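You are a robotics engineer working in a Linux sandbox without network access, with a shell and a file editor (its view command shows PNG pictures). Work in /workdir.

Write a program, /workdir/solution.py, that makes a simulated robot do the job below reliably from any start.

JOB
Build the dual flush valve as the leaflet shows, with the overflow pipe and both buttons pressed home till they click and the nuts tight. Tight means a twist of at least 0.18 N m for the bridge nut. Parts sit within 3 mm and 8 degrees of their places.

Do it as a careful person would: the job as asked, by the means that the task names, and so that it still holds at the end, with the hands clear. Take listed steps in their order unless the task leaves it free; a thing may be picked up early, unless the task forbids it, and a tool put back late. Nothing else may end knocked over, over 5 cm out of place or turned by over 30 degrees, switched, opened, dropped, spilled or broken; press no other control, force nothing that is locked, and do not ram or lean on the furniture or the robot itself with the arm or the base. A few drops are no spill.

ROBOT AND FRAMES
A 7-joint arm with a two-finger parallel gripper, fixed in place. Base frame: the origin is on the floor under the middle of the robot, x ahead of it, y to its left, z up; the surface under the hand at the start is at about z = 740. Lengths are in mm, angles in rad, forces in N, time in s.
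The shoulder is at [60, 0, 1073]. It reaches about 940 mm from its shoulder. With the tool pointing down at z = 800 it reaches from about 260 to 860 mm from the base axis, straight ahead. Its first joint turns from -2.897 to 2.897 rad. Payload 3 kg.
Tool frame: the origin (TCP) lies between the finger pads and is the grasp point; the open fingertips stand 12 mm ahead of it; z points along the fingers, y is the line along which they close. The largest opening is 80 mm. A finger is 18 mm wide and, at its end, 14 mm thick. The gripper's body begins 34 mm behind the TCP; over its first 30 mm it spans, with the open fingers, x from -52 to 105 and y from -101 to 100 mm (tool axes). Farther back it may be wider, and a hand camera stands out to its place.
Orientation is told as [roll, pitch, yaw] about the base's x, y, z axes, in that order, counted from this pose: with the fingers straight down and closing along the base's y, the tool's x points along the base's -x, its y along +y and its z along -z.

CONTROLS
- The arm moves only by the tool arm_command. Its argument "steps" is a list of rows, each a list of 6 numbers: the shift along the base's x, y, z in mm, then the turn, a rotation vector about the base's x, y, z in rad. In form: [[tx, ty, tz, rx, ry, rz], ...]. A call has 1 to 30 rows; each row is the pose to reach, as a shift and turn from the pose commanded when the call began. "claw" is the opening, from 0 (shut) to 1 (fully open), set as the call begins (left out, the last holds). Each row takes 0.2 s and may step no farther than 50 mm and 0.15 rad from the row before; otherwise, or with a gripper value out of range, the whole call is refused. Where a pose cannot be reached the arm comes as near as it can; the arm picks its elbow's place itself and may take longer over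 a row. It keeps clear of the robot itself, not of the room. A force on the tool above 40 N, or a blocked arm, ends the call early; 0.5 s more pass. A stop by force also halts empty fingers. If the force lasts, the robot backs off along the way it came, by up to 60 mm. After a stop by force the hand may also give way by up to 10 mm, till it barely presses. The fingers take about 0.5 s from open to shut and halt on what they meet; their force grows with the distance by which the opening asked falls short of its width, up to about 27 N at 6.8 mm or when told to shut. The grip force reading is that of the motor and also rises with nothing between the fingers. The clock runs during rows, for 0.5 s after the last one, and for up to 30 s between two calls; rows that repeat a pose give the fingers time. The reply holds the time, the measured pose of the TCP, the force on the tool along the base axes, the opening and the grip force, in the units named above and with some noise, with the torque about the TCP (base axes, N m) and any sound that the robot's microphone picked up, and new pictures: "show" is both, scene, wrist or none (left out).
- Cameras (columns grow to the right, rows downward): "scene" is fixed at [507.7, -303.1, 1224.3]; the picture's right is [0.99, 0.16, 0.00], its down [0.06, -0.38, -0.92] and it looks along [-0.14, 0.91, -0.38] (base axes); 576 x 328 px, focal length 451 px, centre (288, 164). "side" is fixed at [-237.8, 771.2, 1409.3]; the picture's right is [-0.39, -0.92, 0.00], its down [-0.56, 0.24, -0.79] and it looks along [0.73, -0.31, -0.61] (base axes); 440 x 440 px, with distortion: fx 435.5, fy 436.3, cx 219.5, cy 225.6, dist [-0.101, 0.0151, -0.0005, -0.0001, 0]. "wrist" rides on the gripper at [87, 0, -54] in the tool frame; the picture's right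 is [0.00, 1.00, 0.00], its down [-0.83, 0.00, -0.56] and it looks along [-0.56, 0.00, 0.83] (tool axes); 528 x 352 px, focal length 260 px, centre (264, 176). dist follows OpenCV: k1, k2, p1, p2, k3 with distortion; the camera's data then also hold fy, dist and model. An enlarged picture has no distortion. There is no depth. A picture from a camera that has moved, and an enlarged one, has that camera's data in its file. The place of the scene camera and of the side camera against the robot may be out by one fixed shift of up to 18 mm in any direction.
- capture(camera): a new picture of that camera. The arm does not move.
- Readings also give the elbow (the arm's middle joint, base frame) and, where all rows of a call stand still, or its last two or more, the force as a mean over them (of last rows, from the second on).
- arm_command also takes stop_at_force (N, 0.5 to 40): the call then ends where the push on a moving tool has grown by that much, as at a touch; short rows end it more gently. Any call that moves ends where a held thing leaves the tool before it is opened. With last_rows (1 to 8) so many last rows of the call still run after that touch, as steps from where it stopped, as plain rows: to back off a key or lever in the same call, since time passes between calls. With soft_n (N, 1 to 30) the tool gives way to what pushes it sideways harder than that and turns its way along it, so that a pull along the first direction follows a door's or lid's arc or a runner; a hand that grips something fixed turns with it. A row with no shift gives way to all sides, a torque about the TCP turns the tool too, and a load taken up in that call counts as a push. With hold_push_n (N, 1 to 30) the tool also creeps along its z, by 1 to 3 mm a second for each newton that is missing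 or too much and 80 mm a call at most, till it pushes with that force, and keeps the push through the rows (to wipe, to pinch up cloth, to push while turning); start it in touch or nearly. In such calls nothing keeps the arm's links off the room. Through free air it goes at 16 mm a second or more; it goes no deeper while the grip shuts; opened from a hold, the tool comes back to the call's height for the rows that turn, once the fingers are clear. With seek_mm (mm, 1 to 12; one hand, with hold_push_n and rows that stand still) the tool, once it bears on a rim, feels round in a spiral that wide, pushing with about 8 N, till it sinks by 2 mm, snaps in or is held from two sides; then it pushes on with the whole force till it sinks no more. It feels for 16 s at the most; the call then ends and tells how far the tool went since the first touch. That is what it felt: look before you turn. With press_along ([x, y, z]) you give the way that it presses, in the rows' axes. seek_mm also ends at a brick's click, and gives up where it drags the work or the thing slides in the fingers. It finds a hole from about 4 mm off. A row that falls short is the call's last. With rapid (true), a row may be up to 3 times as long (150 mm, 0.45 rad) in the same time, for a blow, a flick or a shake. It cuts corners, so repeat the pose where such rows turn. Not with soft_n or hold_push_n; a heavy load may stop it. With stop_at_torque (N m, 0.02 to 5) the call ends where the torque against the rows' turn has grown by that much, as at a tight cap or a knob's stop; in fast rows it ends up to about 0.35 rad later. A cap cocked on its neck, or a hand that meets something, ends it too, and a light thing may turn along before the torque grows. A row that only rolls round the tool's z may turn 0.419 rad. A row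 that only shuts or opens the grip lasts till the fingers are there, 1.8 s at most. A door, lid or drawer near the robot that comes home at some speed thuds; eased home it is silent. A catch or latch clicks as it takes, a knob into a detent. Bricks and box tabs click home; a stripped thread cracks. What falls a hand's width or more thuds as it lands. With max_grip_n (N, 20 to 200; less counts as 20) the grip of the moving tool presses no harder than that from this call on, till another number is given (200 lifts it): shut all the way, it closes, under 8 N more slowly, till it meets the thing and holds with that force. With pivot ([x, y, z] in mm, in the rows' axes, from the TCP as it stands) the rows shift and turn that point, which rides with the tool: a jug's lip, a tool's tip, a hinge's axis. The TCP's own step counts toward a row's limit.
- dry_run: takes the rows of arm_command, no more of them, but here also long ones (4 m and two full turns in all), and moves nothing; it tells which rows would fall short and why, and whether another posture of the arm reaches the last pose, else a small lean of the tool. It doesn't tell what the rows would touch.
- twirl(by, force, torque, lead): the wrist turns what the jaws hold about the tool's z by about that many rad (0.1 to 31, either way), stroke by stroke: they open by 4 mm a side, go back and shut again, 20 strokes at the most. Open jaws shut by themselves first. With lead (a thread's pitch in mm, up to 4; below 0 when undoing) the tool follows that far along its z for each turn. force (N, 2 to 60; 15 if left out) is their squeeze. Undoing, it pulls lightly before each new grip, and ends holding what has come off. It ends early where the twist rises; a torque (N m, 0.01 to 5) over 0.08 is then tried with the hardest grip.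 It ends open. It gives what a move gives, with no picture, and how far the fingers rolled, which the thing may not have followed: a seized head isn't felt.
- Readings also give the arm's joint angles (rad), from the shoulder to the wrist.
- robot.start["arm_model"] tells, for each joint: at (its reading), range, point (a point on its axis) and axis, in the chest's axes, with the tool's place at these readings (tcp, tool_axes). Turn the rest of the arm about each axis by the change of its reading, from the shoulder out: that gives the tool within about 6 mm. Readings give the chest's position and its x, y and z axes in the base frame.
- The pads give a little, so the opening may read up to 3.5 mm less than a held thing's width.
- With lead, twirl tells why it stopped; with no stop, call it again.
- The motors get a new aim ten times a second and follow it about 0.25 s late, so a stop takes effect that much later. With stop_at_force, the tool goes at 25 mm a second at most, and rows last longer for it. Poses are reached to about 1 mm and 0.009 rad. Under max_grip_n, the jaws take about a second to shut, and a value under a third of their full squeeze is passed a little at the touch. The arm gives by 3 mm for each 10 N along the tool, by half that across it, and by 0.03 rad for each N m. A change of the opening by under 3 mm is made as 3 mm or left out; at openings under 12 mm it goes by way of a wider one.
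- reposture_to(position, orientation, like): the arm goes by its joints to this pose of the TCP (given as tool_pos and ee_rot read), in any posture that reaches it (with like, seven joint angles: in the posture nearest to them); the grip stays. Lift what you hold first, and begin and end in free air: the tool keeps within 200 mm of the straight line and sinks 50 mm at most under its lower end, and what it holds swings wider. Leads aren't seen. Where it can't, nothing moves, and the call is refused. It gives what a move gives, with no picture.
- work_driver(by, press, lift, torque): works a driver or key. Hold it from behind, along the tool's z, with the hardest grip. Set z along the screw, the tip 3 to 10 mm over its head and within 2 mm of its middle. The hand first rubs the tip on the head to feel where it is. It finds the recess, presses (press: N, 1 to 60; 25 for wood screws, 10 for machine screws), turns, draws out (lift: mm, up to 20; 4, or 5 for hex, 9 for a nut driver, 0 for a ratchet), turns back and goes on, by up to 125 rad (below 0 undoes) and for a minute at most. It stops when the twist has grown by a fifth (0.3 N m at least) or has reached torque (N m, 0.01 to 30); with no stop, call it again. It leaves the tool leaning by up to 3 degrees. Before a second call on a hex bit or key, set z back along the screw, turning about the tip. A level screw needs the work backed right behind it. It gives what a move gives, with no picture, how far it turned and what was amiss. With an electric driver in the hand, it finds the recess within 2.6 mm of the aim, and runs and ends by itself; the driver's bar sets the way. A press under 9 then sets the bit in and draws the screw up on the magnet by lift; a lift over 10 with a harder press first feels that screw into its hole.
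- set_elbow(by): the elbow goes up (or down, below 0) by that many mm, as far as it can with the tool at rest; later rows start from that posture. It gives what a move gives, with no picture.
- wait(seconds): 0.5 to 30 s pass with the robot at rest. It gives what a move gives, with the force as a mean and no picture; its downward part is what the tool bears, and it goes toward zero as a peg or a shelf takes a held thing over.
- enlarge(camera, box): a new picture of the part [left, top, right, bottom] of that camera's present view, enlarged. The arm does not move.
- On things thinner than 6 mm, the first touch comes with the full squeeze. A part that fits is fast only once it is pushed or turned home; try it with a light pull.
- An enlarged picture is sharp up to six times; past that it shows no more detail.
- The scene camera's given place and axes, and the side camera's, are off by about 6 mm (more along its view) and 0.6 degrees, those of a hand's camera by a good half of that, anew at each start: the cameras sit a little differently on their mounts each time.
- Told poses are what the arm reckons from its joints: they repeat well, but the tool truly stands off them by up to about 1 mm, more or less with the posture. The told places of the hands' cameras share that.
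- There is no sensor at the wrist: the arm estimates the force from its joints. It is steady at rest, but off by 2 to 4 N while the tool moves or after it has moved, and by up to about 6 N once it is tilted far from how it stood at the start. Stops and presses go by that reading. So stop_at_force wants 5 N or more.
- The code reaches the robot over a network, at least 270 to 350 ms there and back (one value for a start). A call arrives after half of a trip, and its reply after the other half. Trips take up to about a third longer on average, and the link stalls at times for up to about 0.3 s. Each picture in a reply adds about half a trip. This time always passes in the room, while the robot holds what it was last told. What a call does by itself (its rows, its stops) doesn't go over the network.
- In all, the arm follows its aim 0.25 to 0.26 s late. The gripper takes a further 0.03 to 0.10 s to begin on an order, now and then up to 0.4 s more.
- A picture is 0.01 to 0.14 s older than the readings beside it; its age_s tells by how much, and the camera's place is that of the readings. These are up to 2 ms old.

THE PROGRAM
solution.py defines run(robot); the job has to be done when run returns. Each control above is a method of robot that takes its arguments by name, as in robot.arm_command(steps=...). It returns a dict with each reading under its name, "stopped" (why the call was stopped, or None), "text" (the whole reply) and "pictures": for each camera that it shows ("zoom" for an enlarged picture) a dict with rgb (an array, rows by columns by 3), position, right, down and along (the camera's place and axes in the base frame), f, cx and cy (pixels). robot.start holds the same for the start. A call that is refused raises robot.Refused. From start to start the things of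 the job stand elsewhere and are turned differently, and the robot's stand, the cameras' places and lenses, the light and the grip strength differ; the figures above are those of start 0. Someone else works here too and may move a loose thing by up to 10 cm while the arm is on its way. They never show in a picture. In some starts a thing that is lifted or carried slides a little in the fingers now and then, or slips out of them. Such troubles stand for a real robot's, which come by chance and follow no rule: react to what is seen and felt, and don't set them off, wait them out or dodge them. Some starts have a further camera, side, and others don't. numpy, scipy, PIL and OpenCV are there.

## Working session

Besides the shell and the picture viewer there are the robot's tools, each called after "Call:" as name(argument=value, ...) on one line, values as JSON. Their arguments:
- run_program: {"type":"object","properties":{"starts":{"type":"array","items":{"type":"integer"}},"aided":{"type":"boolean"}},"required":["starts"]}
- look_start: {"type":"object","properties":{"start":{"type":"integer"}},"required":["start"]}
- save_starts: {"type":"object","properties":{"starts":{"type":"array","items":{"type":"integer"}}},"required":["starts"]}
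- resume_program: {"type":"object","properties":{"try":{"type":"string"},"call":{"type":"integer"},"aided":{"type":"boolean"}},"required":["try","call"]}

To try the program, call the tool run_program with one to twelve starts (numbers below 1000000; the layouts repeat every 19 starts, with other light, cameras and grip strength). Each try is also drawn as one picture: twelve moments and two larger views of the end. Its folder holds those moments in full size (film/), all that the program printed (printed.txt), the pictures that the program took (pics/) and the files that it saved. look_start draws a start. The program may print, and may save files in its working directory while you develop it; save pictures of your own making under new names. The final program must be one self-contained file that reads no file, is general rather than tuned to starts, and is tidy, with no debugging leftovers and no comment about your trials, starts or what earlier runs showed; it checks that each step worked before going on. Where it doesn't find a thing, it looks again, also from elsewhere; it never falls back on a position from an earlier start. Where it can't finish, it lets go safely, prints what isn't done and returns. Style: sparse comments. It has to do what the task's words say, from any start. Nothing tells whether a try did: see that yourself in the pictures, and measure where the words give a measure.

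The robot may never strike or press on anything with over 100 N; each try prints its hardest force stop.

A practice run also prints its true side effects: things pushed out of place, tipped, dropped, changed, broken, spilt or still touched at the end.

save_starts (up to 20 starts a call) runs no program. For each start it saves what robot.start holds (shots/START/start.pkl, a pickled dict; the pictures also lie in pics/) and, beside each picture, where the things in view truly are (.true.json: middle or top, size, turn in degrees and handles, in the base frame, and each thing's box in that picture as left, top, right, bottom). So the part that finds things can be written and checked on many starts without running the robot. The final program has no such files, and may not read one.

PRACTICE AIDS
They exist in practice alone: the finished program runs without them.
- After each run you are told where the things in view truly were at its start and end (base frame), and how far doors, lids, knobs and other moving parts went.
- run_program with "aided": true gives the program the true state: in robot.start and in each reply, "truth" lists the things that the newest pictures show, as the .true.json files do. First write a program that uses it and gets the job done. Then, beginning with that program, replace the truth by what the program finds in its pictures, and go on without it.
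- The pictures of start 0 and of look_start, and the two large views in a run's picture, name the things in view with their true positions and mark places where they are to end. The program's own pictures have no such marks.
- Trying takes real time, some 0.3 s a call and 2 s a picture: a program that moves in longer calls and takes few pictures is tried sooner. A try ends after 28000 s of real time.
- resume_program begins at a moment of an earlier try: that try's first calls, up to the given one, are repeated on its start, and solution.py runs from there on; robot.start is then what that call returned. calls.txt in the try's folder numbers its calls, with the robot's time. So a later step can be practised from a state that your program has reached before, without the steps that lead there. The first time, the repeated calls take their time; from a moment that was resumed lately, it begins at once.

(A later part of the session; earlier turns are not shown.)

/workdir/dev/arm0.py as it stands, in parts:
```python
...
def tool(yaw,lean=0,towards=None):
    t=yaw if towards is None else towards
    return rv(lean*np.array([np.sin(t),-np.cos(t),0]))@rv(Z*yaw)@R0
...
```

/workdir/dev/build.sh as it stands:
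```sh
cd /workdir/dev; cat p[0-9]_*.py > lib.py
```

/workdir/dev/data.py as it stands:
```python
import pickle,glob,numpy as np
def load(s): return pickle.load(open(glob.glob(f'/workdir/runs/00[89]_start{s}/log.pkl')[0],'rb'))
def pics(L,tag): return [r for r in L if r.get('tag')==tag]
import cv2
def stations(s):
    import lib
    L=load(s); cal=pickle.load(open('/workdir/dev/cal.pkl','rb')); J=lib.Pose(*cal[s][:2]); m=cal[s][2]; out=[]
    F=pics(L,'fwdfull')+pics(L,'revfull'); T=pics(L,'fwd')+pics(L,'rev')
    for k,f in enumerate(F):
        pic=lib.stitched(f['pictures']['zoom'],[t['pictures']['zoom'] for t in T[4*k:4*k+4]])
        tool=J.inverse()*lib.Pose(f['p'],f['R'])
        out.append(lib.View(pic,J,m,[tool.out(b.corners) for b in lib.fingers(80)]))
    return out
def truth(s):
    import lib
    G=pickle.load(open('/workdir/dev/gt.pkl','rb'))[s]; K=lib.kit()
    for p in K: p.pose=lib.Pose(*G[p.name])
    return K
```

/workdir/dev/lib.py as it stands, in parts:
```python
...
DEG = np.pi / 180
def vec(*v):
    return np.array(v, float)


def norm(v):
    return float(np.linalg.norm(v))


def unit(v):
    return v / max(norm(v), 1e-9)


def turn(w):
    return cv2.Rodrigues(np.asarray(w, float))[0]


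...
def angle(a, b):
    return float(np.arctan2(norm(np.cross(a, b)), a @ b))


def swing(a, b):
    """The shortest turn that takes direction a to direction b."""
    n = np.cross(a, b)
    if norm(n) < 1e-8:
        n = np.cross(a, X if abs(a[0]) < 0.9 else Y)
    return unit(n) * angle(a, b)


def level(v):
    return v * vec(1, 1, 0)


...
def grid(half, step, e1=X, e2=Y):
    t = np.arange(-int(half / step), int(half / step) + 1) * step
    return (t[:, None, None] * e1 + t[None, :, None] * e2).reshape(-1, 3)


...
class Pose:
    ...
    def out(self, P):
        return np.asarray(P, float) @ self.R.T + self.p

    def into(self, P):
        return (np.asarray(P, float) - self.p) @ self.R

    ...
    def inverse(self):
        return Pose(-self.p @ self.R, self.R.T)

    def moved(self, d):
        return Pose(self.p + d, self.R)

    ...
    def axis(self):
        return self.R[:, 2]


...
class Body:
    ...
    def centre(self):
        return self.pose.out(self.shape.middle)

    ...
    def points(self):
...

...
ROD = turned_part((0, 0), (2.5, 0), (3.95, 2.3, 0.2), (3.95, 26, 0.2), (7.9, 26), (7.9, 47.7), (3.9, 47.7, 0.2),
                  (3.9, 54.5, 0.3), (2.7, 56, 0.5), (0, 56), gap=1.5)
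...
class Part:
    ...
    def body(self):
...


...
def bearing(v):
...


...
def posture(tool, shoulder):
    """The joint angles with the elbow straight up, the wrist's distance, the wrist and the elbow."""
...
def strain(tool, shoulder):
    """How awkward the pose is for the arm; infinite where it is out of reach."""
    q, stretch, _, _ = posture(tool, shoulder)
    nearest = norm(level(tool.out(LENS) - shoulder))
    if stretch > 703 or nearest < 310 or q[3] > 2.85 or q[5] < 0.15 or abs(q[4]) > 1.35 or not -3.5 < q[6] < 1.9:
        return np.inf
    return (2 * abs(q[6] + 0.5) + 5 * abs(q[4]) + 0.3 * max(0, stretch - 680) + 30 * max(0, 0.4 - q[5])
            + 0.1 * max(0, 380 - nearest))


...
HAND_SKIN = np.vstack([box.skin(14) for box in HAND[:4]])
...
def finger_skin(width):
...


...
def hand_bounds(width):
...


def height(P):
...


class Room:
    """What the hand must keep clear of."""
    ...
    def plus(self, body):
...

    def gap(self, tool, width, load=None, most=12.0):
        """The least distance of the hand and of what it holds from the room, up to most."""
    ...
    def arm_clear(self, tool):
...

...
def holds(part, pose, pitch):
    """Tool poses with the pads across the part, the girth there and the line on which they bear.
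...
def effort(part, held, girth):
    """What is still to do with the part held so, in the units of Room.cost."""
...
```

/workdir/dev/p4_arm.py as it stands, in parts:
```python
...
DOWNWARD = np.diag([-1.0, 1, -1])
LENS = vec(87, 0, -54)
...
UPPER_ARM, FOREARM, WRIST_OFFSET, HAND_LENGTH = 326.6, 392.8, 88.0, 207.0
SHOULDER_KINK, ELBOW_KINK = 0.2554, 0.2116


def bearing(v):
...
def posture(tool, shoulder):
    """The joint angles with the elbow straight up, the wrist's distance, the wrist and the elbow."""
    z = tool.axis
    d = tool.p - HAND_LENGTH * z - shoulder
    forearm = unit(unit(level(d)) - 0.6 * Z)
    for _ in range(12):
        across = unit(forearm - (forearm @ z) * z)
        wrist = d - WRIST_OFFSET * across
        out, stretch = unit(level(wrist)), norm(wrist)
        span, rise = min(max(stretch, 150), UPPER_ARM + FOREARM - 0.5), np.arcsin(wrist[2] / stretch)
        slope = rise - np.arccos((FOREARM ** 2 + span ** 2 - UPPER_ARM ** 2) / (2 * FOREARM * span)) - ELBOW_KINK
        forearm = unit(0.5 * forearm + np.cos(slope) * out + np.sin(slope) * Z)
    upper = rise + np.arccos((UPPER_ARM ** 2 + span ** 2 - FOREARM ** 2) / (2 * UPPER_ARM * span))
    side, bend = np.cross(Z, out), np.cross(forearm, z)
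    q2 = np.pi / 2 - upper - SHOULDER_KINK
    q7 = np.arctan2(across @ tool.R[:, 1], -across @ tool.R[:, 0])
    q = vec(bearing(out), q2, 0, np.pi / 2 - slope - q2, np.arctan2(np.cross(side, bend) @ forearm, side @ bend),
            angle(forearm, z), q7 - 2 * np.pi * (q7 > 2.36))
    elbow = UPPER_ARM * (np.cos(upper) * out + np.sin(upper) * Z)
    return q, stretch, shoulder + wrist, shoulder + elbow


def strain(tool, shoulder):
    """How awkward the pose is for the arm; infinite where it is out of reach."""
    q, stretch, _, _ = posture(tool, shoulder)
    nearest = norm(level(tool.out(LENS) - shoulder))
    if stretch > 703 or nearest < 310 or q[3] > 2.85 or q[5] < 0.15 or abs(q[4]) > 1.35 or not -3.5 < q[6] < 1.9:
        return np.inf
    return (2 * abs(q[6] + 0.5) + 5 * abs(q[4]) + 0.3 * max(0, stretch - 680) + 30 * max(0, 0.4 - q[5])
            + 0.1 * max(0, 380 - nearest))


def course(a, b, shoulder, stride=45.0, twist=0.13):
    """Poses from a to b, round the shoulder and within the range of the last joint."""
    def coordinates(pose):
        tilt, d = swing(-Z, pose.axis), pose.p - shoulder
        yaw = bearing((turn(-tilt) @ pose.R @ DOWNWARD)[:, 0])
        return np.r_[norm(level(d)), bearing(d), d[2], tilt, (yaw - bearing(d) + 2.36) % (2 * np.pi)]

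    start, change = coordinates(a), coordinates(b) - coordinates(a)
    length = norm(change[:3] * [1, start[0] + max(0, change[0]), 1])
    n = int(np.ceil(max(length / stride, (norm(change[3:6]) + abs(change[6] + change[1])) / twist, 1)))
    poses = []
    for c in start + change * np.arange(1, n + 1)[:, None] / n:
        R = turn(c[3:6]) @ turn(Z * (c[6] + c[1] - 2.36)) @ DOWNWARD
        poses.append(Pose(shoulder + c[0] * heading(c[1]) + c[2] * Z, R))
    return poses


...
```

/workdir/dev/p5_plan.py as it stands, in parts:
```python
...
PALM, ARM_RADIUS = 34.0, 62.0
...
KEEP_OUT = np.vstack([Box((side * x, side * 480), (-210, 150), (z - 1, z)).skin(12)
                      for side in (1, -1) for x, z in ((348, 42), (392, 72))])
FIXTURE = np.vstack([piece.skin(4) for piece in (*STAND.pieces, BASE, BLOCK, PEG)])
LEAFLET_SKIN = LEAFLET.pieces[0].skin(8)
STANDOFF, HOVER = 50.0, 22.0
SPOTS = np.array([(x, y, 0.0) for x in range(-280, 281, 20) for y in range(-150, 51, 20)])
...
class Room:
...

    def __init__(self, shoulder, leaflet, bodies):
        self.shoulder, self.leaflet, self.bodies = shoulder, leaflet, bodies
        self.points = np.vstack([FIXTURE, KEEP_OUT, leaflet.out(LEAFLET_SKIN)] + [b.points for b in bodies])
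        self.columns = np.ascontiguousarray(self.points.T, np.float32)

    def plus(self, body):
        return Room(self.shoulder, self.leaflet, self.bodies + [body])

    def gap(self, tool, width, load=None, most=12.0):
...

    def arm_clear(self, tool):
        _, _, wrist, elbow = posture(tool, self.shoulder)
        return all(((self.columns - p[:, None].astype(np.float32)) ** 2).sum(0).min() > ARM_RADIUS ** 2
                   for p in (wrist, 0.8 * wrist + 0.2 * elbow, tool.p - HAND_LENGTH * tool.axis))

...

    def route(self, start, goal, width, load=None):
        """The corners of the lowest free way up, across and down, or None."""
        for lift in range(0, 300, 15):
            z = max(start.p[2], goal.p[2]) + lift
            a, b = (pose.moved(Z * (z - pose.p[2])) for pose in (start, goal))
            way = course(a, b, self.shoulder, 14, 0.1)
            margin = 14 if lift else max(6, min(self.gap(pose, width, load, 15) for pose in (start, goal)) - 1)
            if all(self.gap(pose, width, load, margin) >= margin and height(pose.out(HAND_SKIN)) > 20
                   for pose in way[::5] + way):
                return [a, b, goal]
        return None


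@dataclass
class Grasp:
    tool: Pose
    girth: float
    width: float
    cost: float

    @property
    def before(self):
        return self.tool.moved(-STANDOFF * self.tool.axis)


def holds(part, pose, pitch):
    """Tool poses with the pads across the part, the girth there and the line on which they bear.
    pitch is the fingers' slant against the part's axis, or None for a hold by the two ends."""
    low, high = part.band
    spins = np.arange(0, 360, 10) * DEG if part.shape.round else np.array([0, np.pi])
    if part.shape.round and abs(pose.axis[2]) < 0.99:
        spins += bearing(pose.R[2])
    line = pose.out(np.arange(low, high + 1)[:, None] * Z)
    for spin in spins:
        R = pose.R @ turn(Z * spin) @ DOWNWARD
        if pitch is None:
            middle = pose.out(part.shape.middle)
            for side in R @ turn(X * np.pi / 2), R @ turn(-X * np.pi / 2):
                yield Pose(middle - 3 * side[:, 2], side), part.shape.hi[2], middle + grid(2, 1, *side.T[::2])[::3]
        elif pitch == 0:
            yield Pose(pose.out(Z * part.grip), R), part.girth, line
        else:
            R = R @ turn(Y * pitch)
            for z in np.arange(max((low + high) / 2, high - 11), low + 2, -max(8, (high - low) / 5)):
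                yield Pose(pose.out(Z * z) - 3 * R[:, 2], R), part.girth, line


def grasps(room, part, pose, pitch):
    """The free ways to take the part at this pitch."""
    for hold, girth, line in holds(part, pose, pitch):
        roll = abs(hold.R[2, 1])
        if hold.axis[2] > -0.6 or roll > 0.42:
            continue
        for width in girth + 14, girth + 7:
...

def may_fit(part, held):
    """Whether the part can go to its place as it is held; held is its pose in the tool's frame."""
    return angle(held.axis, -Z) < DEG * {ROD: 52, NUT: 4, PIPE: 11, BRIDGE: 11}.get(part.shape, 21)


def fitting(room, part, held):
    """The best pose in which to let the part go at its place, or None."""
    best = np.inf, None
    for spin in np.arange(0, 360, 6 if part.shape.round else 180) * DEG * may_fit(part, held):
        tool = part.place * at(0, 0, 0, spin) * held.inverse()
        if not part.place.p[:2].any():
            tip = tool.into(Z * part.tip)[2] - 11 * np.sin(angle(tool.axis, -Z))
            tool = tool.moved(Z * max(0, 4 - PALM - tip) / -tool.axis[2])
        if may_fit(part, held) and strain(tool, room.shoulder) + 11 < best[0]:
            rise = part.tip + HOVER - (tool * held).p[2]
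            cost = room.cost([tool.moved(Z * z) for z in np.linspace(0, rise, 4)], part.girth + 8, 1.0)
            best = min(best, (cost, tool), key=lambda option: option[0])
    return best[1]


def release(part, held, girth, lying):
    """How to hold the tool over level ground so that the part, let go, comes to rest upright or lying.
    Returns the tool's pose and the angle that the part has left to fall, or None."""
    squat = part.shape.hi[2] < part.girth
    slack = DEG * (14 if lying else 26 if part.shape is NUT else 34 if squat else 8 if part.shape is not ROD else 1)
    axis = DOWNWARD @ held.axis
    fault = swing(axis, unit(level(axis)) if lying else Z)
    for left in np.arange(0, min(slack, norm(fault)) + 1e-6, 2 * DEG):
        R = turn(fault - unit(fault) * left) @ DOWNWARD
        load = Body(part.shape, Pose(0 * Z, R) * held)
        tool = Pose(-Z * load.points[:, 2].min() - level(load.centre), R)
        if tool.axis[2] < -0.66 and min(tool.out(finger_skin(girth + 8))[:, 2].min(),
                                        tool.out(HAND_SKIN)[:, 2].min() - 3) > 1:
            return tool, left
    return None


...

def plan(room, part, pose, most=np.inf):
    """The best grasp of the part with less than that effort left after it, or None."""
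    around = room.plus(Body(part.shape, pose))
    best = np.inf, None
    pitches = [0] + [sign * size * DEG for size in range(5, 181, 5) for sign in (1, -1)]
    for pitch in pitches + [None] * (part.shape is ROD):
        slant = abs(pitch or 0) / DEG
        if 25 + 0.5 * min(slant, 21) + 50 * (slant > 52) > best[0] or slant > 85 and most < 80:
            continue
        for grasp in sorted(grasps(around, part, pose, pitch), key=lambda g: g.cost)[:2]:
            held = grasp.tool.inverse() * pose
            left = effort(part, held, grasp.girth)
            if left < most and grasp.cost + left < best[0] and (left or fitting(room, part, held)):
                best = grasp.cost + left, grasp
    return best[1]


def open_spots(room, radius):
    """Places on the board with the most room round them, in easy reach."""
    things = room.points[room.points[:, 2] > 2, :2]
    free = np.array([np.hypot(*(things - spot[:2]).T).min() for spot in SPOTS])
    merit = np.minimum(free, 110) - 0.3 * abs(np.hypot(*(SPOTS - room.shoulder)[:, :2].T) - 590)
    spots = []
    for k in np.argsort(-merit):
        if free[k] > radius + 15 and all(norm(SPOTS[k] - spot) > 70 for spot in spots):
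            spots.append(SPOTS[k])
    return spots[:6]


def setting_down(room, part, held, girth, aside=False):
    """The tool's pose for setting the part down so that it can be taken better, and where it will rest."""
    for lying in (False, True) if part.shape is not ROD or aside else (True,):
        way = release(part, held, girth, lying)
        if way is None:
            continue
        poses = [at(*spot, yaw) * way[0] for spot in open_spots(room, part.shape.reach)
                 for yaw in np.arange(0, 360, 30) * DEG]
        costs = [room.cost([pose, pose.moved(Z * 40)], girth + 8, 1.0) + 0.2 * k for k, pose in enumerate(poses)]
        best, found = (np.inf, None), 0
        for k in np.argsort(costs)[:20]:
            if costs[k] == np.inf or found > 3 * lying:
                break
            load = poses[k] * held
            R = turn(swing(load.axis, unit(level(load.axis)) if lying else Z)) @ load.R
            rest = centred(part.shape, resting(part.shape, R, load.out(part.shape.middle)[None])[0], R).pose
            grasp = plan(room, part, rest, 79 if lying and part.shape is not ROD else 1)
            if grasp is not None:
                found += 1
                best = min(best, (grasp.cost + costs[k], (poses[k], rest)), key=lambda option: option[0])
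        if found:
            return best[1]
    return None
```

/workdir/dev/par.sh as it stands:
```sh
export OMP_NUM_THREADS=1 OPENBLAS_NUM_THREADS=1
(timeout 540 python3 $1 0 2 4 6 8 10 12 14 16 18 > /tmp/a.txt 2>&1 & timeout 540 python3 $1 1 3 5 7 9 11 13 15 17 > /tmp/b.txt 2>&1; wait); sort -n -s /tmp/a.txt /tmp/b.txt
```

```bash
cd /workdir/dev; python3 - <<'E'
s=open('p4_arm.py').read()
s=s.replace('''    if stretch > 703 or nearest < 310 or q[3] > 2.85 or q[5] < 0.15 or abs(q[4]) > 1.35 or not -3.5 < q[6] < 1.9:
        return np.inf''','''    wrist_free = q[5] > 0.15 and abs(q[4]) < 1.2 or q[5] > 0.35 and abs(q[4]) < 1.9
    if stretch > 703 or nearest < 310 or q[3] > 2.85 or not wrist_free or not -3.5 < q[6] < 1.9:
        return np.inf''')
open('p4_arm.py','w').write(s)
E
sh build.sh; cat > g1.py <<'E'
from lib import *
from data import *
import sys
cal=pickle.load(open('cal.pkl','rb')); LF=pickle.load(open('leaf.pkl','rb'))
for s,k in ((0,10),(1,1),(2,12),(11,8)):
    K=truth(s); sh=Pose(*cal[s][:2]).into([60,0,1073]); leaf=Pose(*LF[s]).moved(3*Z)
    for q in K[:k]: q.pose=q.place
    p=K[k]; pose=p.pose; room=Room(sh,leaf,[q.body for q in K if q is not p]).plus(p.body); out=[]
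    print(s,p.name,p.body.centre.round(1),pose.axis.round(2),'az',round(bearing(pose.p-sh)/DEG),'r',round(norm(level(p.body.centre-sh))))
    for pitch in [0]+[sg*a*DEG for a in range(5,181,5) for sg in (1,-1)]+[None]*(p.shape is ROD):
        for hold,girth,line in holds(p,pose,pitch):
            if hold.axis[2]>-.6 or abs(hold.R[2,1])>.42: continue
            width=girth+7; sunk=1.9-min(height(hold.out(finger_skin(w))) for w in (width,girth)); tool=hold.moved(max(0,sunk)*Z)
            x,_,z=tool.into(line).T; cov=((abs(x)<7)&(z>-5)&(z<10.5)).sum()
            if cov<4: continue
            q,st,_,_=posture(tool,sh); st2=posture(tool.moved(-50*tool.axis),sh)[1]
            if st>715: continue
            g=room.gap(tool,width); fl=height(tool.out(HAND_SKIN)); lo,hi=hand_bounds(round(width)); P=tool.into(room.points); P[:,1]=abs(P[:,1])
            d=np.maximum(lo-P.T[:,None],P.T[:,None]-hi).max(0); b,i=np.unravel_index(d.argmin(),d.shape)
            held=tool.inverse()*pose
            out.append((round(min(g,fl),1),'pitch',None if pitch is None else round(pitch/DEG),'lean',round(angle(tool.axis,-Z)/DEG),'roll',round(tool.R[2,1],2),'cov',cov,'gap',round(g,1),'floor',round(fl,1),'box',b,room.points[i].round(),'st',round(st),round(st2),q[4:].round(1),round(strain(tool,sh),0),room.arm_clear(tool),'eff',round(effort(p,held,girth),0)))
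    for o in sorted(out,key=lambda o:-o[0])[:6]: print('   ',*o)
E
python3 g1.py; python3 g0.py 4 5
```

```text
0 blue push rod [239.3 127.6  -1.2] [0.94 0.34 0.02] az 83 r 843
    0.5 pitch None lean 20 roll -0.02 cov 7 gap 0.5 floor 4.5 box 3 [348. 127.  41.] st 711 688 [ 0.2  0.7 -0.7] inf True eff 80
    -0.7 pitch None lean 30 roll 0.02 cov 7 gap -0.7 floor 4.3 box 3 [158.  54.  28.] st 696 667 [0.5 0.5 2.2] inf True eff 80
    -9.5 pitch None lean 20 roll 0.02 cov 7 gap -9.5 floor 20.4 box 6 [212. 196.  86.] st 711 688 [ 0.2  0.7 -3.8] inf True eff 80
    -11.2 pitch None lean 40 roll 0.02 cov 7 gap -6.5 floor -11.2 box 3 [165.  54.  28.] st 690 660 [1.  0.4 1.8] 14.0 True eff 80
    -14.3 pitch None lean 30 roll -0.02 cov 7 gap -0.7 floor -14.3 box 3 [158.  54.  28.] st 696 667 [ 0.5  0.5 -0.9] 8.0 True eff 80
    -18.8 pitch None lean 50 roll 0.02 cov 7 gap -13.0 floor -18.8 box 3 [173.  54.  28.] st 691 659 [1.5 0.4 1.3] 16.0 True eff 80
1 lift tube [-238.1  143.1    6.1] [-0.04  0.99 -0.12] az 127 r 860
    1.6 pitch 110 lean 23 roll -0.34 cov 13 gap 1.6 floor 16.0 box 3 [-172.   97.   38.] st 711 685 [ 0.2  0.6 -2.7] inf True eff 150
    1.6 pitch -110 lean 23 roll 0.34 cov 13 gap 1.6 floor 16.0 box 3 [-172.   97.   38.] st 711 685 [0.2 0.6 0.5] inf True eff 150
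    1.6 pitch 120 lean 25 roll -0.17 cov 15 gap 1.6 floor 20.3 box 4 [-171.   92.   46.] st 715 686 [-0.2  0.6 -2.4] inf True eff 150
    1.0 pitch -120 lean 25 roll 0.17 cov 15 gap 1.8 floor 1.0 box 4 [-171.   92.   46.] st 715 686 [-0.2  0.6  0.8] inf True eff 150
    -0.1 pitch 115 lean 20 roll -0.17 cov 16 gap -0.1 floor 25.3 box 3 [-172.   97.   38.] st 714 689 [-0.1  0.7 -2.5] inf True eff 150
    -0.1 pitch 115 lean 26 roll -0.34 cov 8 gap -0.1 floor 13.8 box 3 [-135.  158.   24.] st 711 681 [ 0.2  0.6 -2.6] inf True eff 150
2 large flush button [111.   90.9   4.5] [-0.01  0.54  0.84] az 87 r 799
    0.2 pitch -40 lean 14 roll 0.19 cov 9 gap 0.2 floor 5.2 box 0 [80. 77.  7.] st 706 697 [ 0.3  1.  -0.6] inf True eff 66.0
    0.2 pitch -45 lean 14 roll 0.09 cov 7 gap 0.2 floor 23.8 box 0 [80. 77. 11.] st 684 668 [ 0.2  0.7 -0.4] 2.0 True eff 70.0
    0.1 pitch 50 lean 18 roll -0.09 cov 6 gap 0.1 floor 2.0 box 0 [80. 77. 11.] st 671 650 [ 0.3  0.6 -3.6] inf True eff 56.0
    0.1 pitch -50 lean 18 roll 0.09 cov 6 gap 0.1 floor 14.6 box 0 [80. 77. 11.] st 671 650 [ 0.3  0.6 -0.5] 2.0 True eff 74.0
    0.1 pitch -55 lean 23 roll 0.09 cov 6 gap 0.1 floor 5.3 box 0 [80. 77. 11.] st 661 636 [ 0.4  0.4 -0.6] 2.0 True eff 78.0
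    -0.2 pitch 45 lean 22 roll -0.27 cov 6 gap -0.2 floor 0.3 box 6 [ 96. 184.  72.] st 704 695 [0.5 1.  2.3] inf True eff 52.0
11 right bridge nut [-113.8   92.9    3.5] [-0.05  0.73  0.69] az 106 r 830
    3.1 pitch 65 lean 20 roll 0.13 cov 12 gap 3.1 floor 14.4 box 0 [-127.   94.    3.] st 706 686 [-0.3  0.7 -2.6] inf False eff 72.0
    3.1 pitch -65 lean 20 roll -0.13 cov 12 gap 3.1 floor 8.1 box 0 [-127.   92.    1.] st 706 686 [-0.3  0.7  0.6] inf False eff 150
    1.9 pitch 60 lean 21 roll -0.25 cov 9 gap 1.9 floor 13.9 box 0 [-101.   95.   -1.] st 709 690 [ 0.4  0.8 -3.4] inf False eff 64.0
    1.9 pitch 70 lean 25 roll 0.13 cov 12 gap 1.9 floor 9.4 box 5 [-136.   30.   18.] st 696 672 [-0.4  0.6 -2.5] 11.0 False eff 76.0
    1.7 pitch 70 lean 29 roll 0.25 cov 9 gap 1.7 floor 8.8 box 0 [-126.   93.   -3.] st 708 689 [-0.6  0.8 -2.3] inf True eff 72.0
    -1.2 pitch -70 lean 25 roll -0.13 cov 12 gap 3.0 floor -1.2 box 0 [-127.   92.    1.] st 696 672 [-0.4  0.6  0.7] 9.0 False eff 150
 4  8s grod:[l5 p5 g10 c24] brod:[l12 p85 g4 c45]NOSET
 5 10s sflo:[l7 p30 g12 c23]>(-120,-150 l30 t0)[l0 p0 g12 c20] grod:[l5 p95 g12 c28]NOSET sbut:[l10 p10 g8 c29]
```

```bash
cd /workdir/dev; python3 - <<'E'
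s=open('p4_arm.py').read()
s=s.replace('''        forearm = unit(0.5 * forearm + np.cos(slope) * out + np.sin(slope) * Z)
''','''        last, forearm = forearm, np.cos(slope) * out + np.sin(slope) * Z
        if last @ forearm > 0.99999:
            break
''').replace('''    for _ in range(12):
        across''','''    for _ in range(8):
        across''')
a=s.index('def strain'); b=s.index('def course')
s=s[:a]+'''def barrier(excess):
    """A cost that rules a thing out once the excess is above 0, yet shows the way back."""
    return RULED_OUT + 30 * excess if excess > 0 else 0.0


def strain(tool, shoulder):
    """How awkward the pose is for the arm."""
    q, stretch, _, _ = posture(tool, shoulder)
    nearest = norm(level(tool.out(LENS) - shoulder))
    wrist = min(max(0.15 - q[5], abs(q[4]) - 1.2), max(0.35 - q[5], abs(q[4]) - 1.9))
    excess = max((stretch - 707) / 3, (310 - nearest) / 5, 20 * max(q[3] - 2.85, wrist, abs(q[6] + 0.8) - 2.7))
    return (2 * abs(q[6] + 0.5) + 5 * abs(q[4]) + 0.3 * max(0, stretch - 680) + 30 * max(0, 0.4 - q[5])
            + 0.1 * max(0, 380 - nearest) + barrier(excess))


'''+s[b:]
s=s.replace("SHOULDER_KINK, ELBOW_KINK = 0.2554, 0.2116\n","SHOULDER_KINK, ELBOW_KINK = 0.2554, 0.2116\nRULED_OUT = 1000.0\n")
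open('p4_arm.py','w').write(s)

s=open('p5_plan.py').read()
s=s.replace('''    def __init__(self, shoulder, leaflet, bodies):
        self.shoulder, self.leaflet, self.bodies = shoulder, leaflet, bodies
        self.points = np.vstack([FIXTURE, KEEP_OUT, leaflet.out(LEAFLET_SKIN)] + [b.points for b in bodies])
        self.columns = np.ascontiguousarray(self.points.T, np.float32)

    def plus(self, body):
        return Room(self.shoulder, self.leaflet, self.bodies + [body])
''','''    def __init__(self, shoulder, *clouds):
        self.shoulder, self.points = shoulder, np.vstack(clouds)
        self.columns = np.ascontiguousarray(self.points.T, np.float32)
''')
a=s.index('    def arm_clear'); b=s.index('    def route')
s=s[:a]+'''    def arm_gap(self, tool):
        _, _, wrist, elbow = posture(tool, self.shoulder)
        joints = np.float32([wrist, 0.8 * wrist + 0.2 * elbow, tool.p - HAND_LENGTH * tool.axis])
        return min(((self.columns - p[:, None]) ** 2).sum(0).min() for p in joints) ** 0.5 - ARM_RADIUS

    def cost(self, poses, width, least=1.8, enough=np.inf):
        """How tight and how awkward these poses are; the reckoning ends early at enough."""
        cost = strain(poses[0], self.shoulder) + 0.5 * angle(poses[0].axis, -Z) / DEG
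        gap = min(8.0, height(poses[0].out(HAND_SKIN)) - 0.5)

        def total():
            return cost + 90 / max(gap, least) + barrier(least - gap)

        for pose in poses:
            if total() >= enough:
                return total()
            gap = self.gap(pose, width, most=gap)
        far = strain(poses[-1], self.shoulder)
        return total() + (far if far > RULED_OUT else 0) + barrier(-self.arm_gap(poses[0]) / 3)

'''+s[b:]
a=s.index('@dataclass\nclass Grasp'); b=s.index('def may_fit')
s=s[:a]+'''@dataclass
class Grasp:
    tool: Pose
    girth: float
    width: float
    cost: float

    @property
    def before(self):
        return self.tool.moved(-STANDOFF * self.tool.axis)


# A hold is told by: spin about the part's axis, pitch against it, skew, height on the part,
# shift across and between the pads, and the spare opening. A pitch of None takes the part by its ends.
HOLD_PLAY = vec(4 * DEG, 3 * DEG, 3 * DEG, 2, 1.2, 0.7, 1)


def holds(part, pose):
    low, high = part.band
    spins = np.arange(0, 360, 10) * DEG + bearing(pose.R[2]) if part.shape.round else (0, np.pi)
    heights = np.arange(max((low + high) / 2, high - 11), low + 2, -max(8, (high - low) / 4))
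    for size in range(0, 181, 5):
        for pitch, z, spin in product({size, -size}, heights if size else [part.grip - 3], spins):
            yield False, vec(spin, pitch * DEG, 0, z, 0, 0, 14)
    if part.shape is ROD:
        for spin, pitch in product(spins, (0, np.pi)):
            yield True, vec(spin, pitch, 0, part.shape.middle[2], 0, 0, 14)


def judge(room, part, pose, by_ends, hold, enough, most):
    """The grasp for that hold, with the cost of taking it and of what is then left to do."""
    spin, pitch, skew, z, across, between, spare = hold
    R = pose.R @ turn(Z * spin) @ DOWNWARD @ turn(Y * pitch if not by_ends else X * np.pi / 2 * np.cos(pitch))
    R = R @ turn(Z * skew)
    roll, girth = abs(R[2, 1]), part.shape.hi[2] if by_ends else part.girth
    if R[2, 2] > -0.6 or roll > 0.42 or abs(skew) > 9 * DEG or not 5 <= spare <= 14:
        return None
    centre = pose.out(part.shape.middle if by_ends else Z * z)
    width = girth + round(spare)
    tool = Pose(centre + R @ vec(across, between, -3), R)
    left = effort(part, round_off(tool.inverse() * pose), girth)
    cost = left + 20 * roll + 2 * abs(skew) / DEG + 3 * abs(between) + abs(across) + 0.1 * max(0, part.grip - z)
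    if left >= most or cost + 16 + 0.5 * angle(tool.axis, -Z) / DEG >= enough:
        return None
    tool = tool.moved(Z * max(0.0, 1.9 - min(height(tool.out(finger_skin(w))) for w in (width, girth))))
    line = centre + grid(2, 1, R[:, 0], R[:, 2])[::3] if by_ends else pose.out(np.outer(np.arange(*part.band) + 0.5, Z))
    x, _, z = tool.into(line).T
    covered = ((abs(x) < 7) & (z > -5) & (z < 10.5)).sum()
    own = Room(room.shoulder, pose.out(part.shape.points)).gap(tool, width, most=6)
    cost += 60 / np.clip(covered, 1, 12) + barrier(5 - covered) + 12 / max(own, 1) + barrier(1.2 - own)
    way = [tool.moved(d) for d in (0 * Z, 15 * Z, 35 * Z, -20 * tool.axis, -STANDOFF * tool.axis)]
    return Grasp(tool, girth, width, cost + room.cost(way, width, enough=enough - cost))


def plan(room, part, pose, most=np.inf):
    """The best grasp of the part with less than that effort left after it, or None."""
    found = []
    for by_ends, hold in holds(part, pose):
        best = found[0][0].cost if found else np.inf
        grasp = judge(room, part, pose, by_ends, hold, best if best < EASY else np.inf, most)
        if grasp is not None:
            found = sorted(found + [(grasp, by_ends, hold)], key=lambda f: f[0].cost)[:12]
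    chance = np.random.default_rng(0)
    for k, (grasp, by_ends, hold) in enumerate(found if found and found[0][0].cost >= EASY else ()):
        for size in np.linspace(1.5, 0.3, 150):
            trial = hold + size * HOLD_PLAY * chance.normal(size=7) * (chance.random(7) < 0.5)
            trial[6] = min(trial[6], 14) if grasp.cost < RULED_OUT else chance.uniform(5, 14)
            better = judge(room, part, pose, by_ends, trial, grasp.cost, most)
            if better is not None and better.cost < grasp.cost:
                grasp, hold = better, trial
        found[k] = grasp, by_ends, hold
    for grasp in sorted((f[0] for f in found), key=lambda g: g.cost):
        held = grasp.tool.inverse() * pose
        if grasp.cost < RULED_OUT and (most > 1 or fitting(room, part, held)):
            return grasp
    return None


'''+s[b:]
a=s.index('def plan(room, part, pose, most=np.inf):\n    """The best grasp of the part with less than that effort left after it, or None."""\n    around'); b=s.index('def open_spots')
s=s[:a]+s[b:]
s=s.replace("STANDOFF, HOVER = 50.0, 22.0","STANDOFF, HOVER, EASY = 50.0, 22.0, 55.0")
s=s.replace("round_off(tool.inverse() * pose)","tool.inverse() * pose")
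s=s.replace("    best = np.inf, None\n    for spin in np.arange(0, 360, 6","    best = RULED_OUT, None\n    for spin in np.arange(0, 360, 6")
s=s.replace('''    for spin in np.arange(0, 360, 6 if part.shape.round else 180) * DEG * may_fit(part, held):''','''    for spin in np.arange(0, 360, 6 if part.shape.round else 180) * DEG if may_fit(part, held) else ():''')
s=s.replace('''        if may_fit(part, held) and strain(tool, room.shoulder) + 11 < best[0]:
            rise = part.tip + HOVER - (tool * held).p[2]
            cost = room.cost([tool.moved(Z * z) for z in np.linspace(0, rise, 4)], part.girth + 8, 1.0)
            best = min(best, (cost, tool), key=lambda option: option[0])''','''        rise = part.tip + HOVER - (tool * held).p[2]
        cost = room.cost([tool.moved(Z * z) for z in np.linspace(0, rise, 4)], part.girth + 8, 1.0, best[0])
        best = min(best, (cost, tool), key=lambda option: option[0])''')
s=s.replace("costs[k] == np.inf or","costs[k] > RULED_OUT or")
s=s.replace('''    fault = swing(axis, unit(level(axis)) if lying else Z)
    for left in np.arange(0, min(slack, norm(fault)) + 1e-6, 2 * DEG):''','''    fault = swing(axis, unit(level(axis)) if lying else Z)
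    for left in np.arange(max(0, norm(fault) - 48 * DEG), min(slack, norm(fault)) + 1e-6, 3 * DEG):''')
s=s.replace('''        if tool.axis[2] < -0.66 and min(tool.out(finger_skin(girth + 8))[:, 2].min(),
                                        tool.out(HAND_SKIN)[:, 2].min() - 3) > 1:''','''        if tool.out(finger_skin(girth + 8))[:, 2].min() > 1 and tool.out(HAND_SKIN)[:, 2].min() > 4:''')
# effort must see the final tool pose
s=s.replace('''    left = effort(part, tool.inverse() * pose, girth)
    cost = left + 20 * roll + 2 * abs(skew) / DEG + 3 * abs(between) + abs(across) + 0.1 * max(0, part.grip - z)
    if left >= most or cost + 16 + 0.5 * angle(tool.axis, -Z) / DEG >= enough:
        return None
    tool = tool.moved(Z * max(0.0, 1.9 - min(height(tool.out(finger_skin(w))) for w in (width, girth))))
''','''    cost = 20 * roll + 2 * abs(skew) / DEG + 3 * abs(between) + abs(across) + 0.1 * max(0, part.grip - z)
    left = 0 if may_fit(part, tool.inverse() * pose) else 50
    if left >= most or cost + left + 16 + 0.5 * angle(tool.axis, -Z) / DEG >= enough:
        return None
    tool = tool.moved(Z * max(0.0, 1.9 - min(height(tool.out(finger_skin(w))) for w in (width, girth))))
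    left = effort(part, tool.inverse() * pose, girth)
    if left >= most:
        return None
''').replace("    cost += 60 / np.clip(covered, 1, 12)","    cost += left + 60 / np.clip(covered, 1, 12)")
open('p5_plan.py','w').write(s)
s=open('g0.py').read()
s=s.replace("room=Room(sh,leaf,[q.body for q in K if q is not p])","room=Room(sh,FIXTURE,KEEP_OUT[(KEEP_OUT[:,0]<0)|(KEEP_OUT[:,1]<45)],leaf.out(LEAFLET_SKIN),*[q.body.points for q in K if q is not p])")
open('g0.py','w').write(s)
E
sh build.sh; sh par.sh g0.py
```

```text
Traceback (most recent call last):
  File "/workdir/dev/g0.py", line 14, in <module>
    txt+='[l%.0f p%.0f g%.0f c%.0f%s]'%(angle(g.tool.axis,-Z)/DEG,sl/DEG,room.gap(g.tool,g.width),g.cost,' ax'*(g.girth!=p.girth)) if sl>.05 or g.cost>45 or txt[-1]!=':' else ''
                                                                                                         ~~~~~^^~~~~~~~~~~~~~~~~~
TypeError: can't multiply sequence by non-int of type 'numpy.bool'
 1 31s ltub:[l24 p117 g3 c226]>(243,-37 l27 t90)[l37 p53 g9 c103]>(220,-70 l48 t5)[l0 p0 g12 c19] lflo:[l5 p5 g12 c23] sflo:[l1 p20 g12 c23]>(-220,-150 l20 t0)[l0 p0 g12 c19] vbri:[l5 p5 g12 c34] brod:[l5 p5 g10 c22] sbut:[l12 p78 g7 c123]>(-160,-150 l45 t33)[l0 p0 g12 c20]
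 3  6s sflo:[l10 p10 g8 c28] lnut:[l15 p15 g8 c78]>(-220,-150 l15 t0)[l0 p0 g12 c19]
 5 92s lflo:[l5 p5 g12 c24] sflo:[l13 p10 g12 c31] grod:[l9 p99 g8 c106]>(194,-134 l9 t90)[l0 p90 g12 c99]>(208,-110 l0 t90)[l0 p90 g12 c101]>(208,-110 l0 t90)[l0 p90 g12 c101]>(208,-110 l0 t90) sbut:[l10 p10 g8 c32]
 7  4s grod:[l5 p5 g12 c24] lbut:[l15 p15 g11 c37]
 9  9s ltub:[l20 p20 g12 c33]>(280,10 l20 t0)[l0 p0 g12 c19] sflo:[l23 p15 g12 c45]>(-220,-150 l15 t0)[l0 p0 g12 c20] rnut:[l1 p45 g12 c74]>(-220,-150 l45 t0)[l0 p0 g12 c20] grod:[l10 p10 g9 c27]NOSET
11 13s fsea:[l5 p5 g12 c29] sflo:[l2 p20 g8 c23]>(-140,-150 l17 t3)[l0 p0 g12 c19] vbri:[l20 p20 g8 c91]>(-140,-150 l20 t0)[l0 p0 g12 c22] lnut:[l4 p4 g12 c27] rnut:FAIL lbut:[l5 p5 g8 c30]
13  6s brin:[l8 p20 g12 c36]>(-240,-150 l14 t6)[l0 p0 g12 c24]
15 11s lnut:[l9 p9 g7 c84]>(-200,-130 l9 t0)[l0 p0 g12 c19] rnut:[l0 p50 g12 c84]>(-200,-130 l45 t5)[l0 p0 g12 c20]
17  7s lnut:[l16 p4 g12 c34] lbut:[l5 p5 g8 c25]
```

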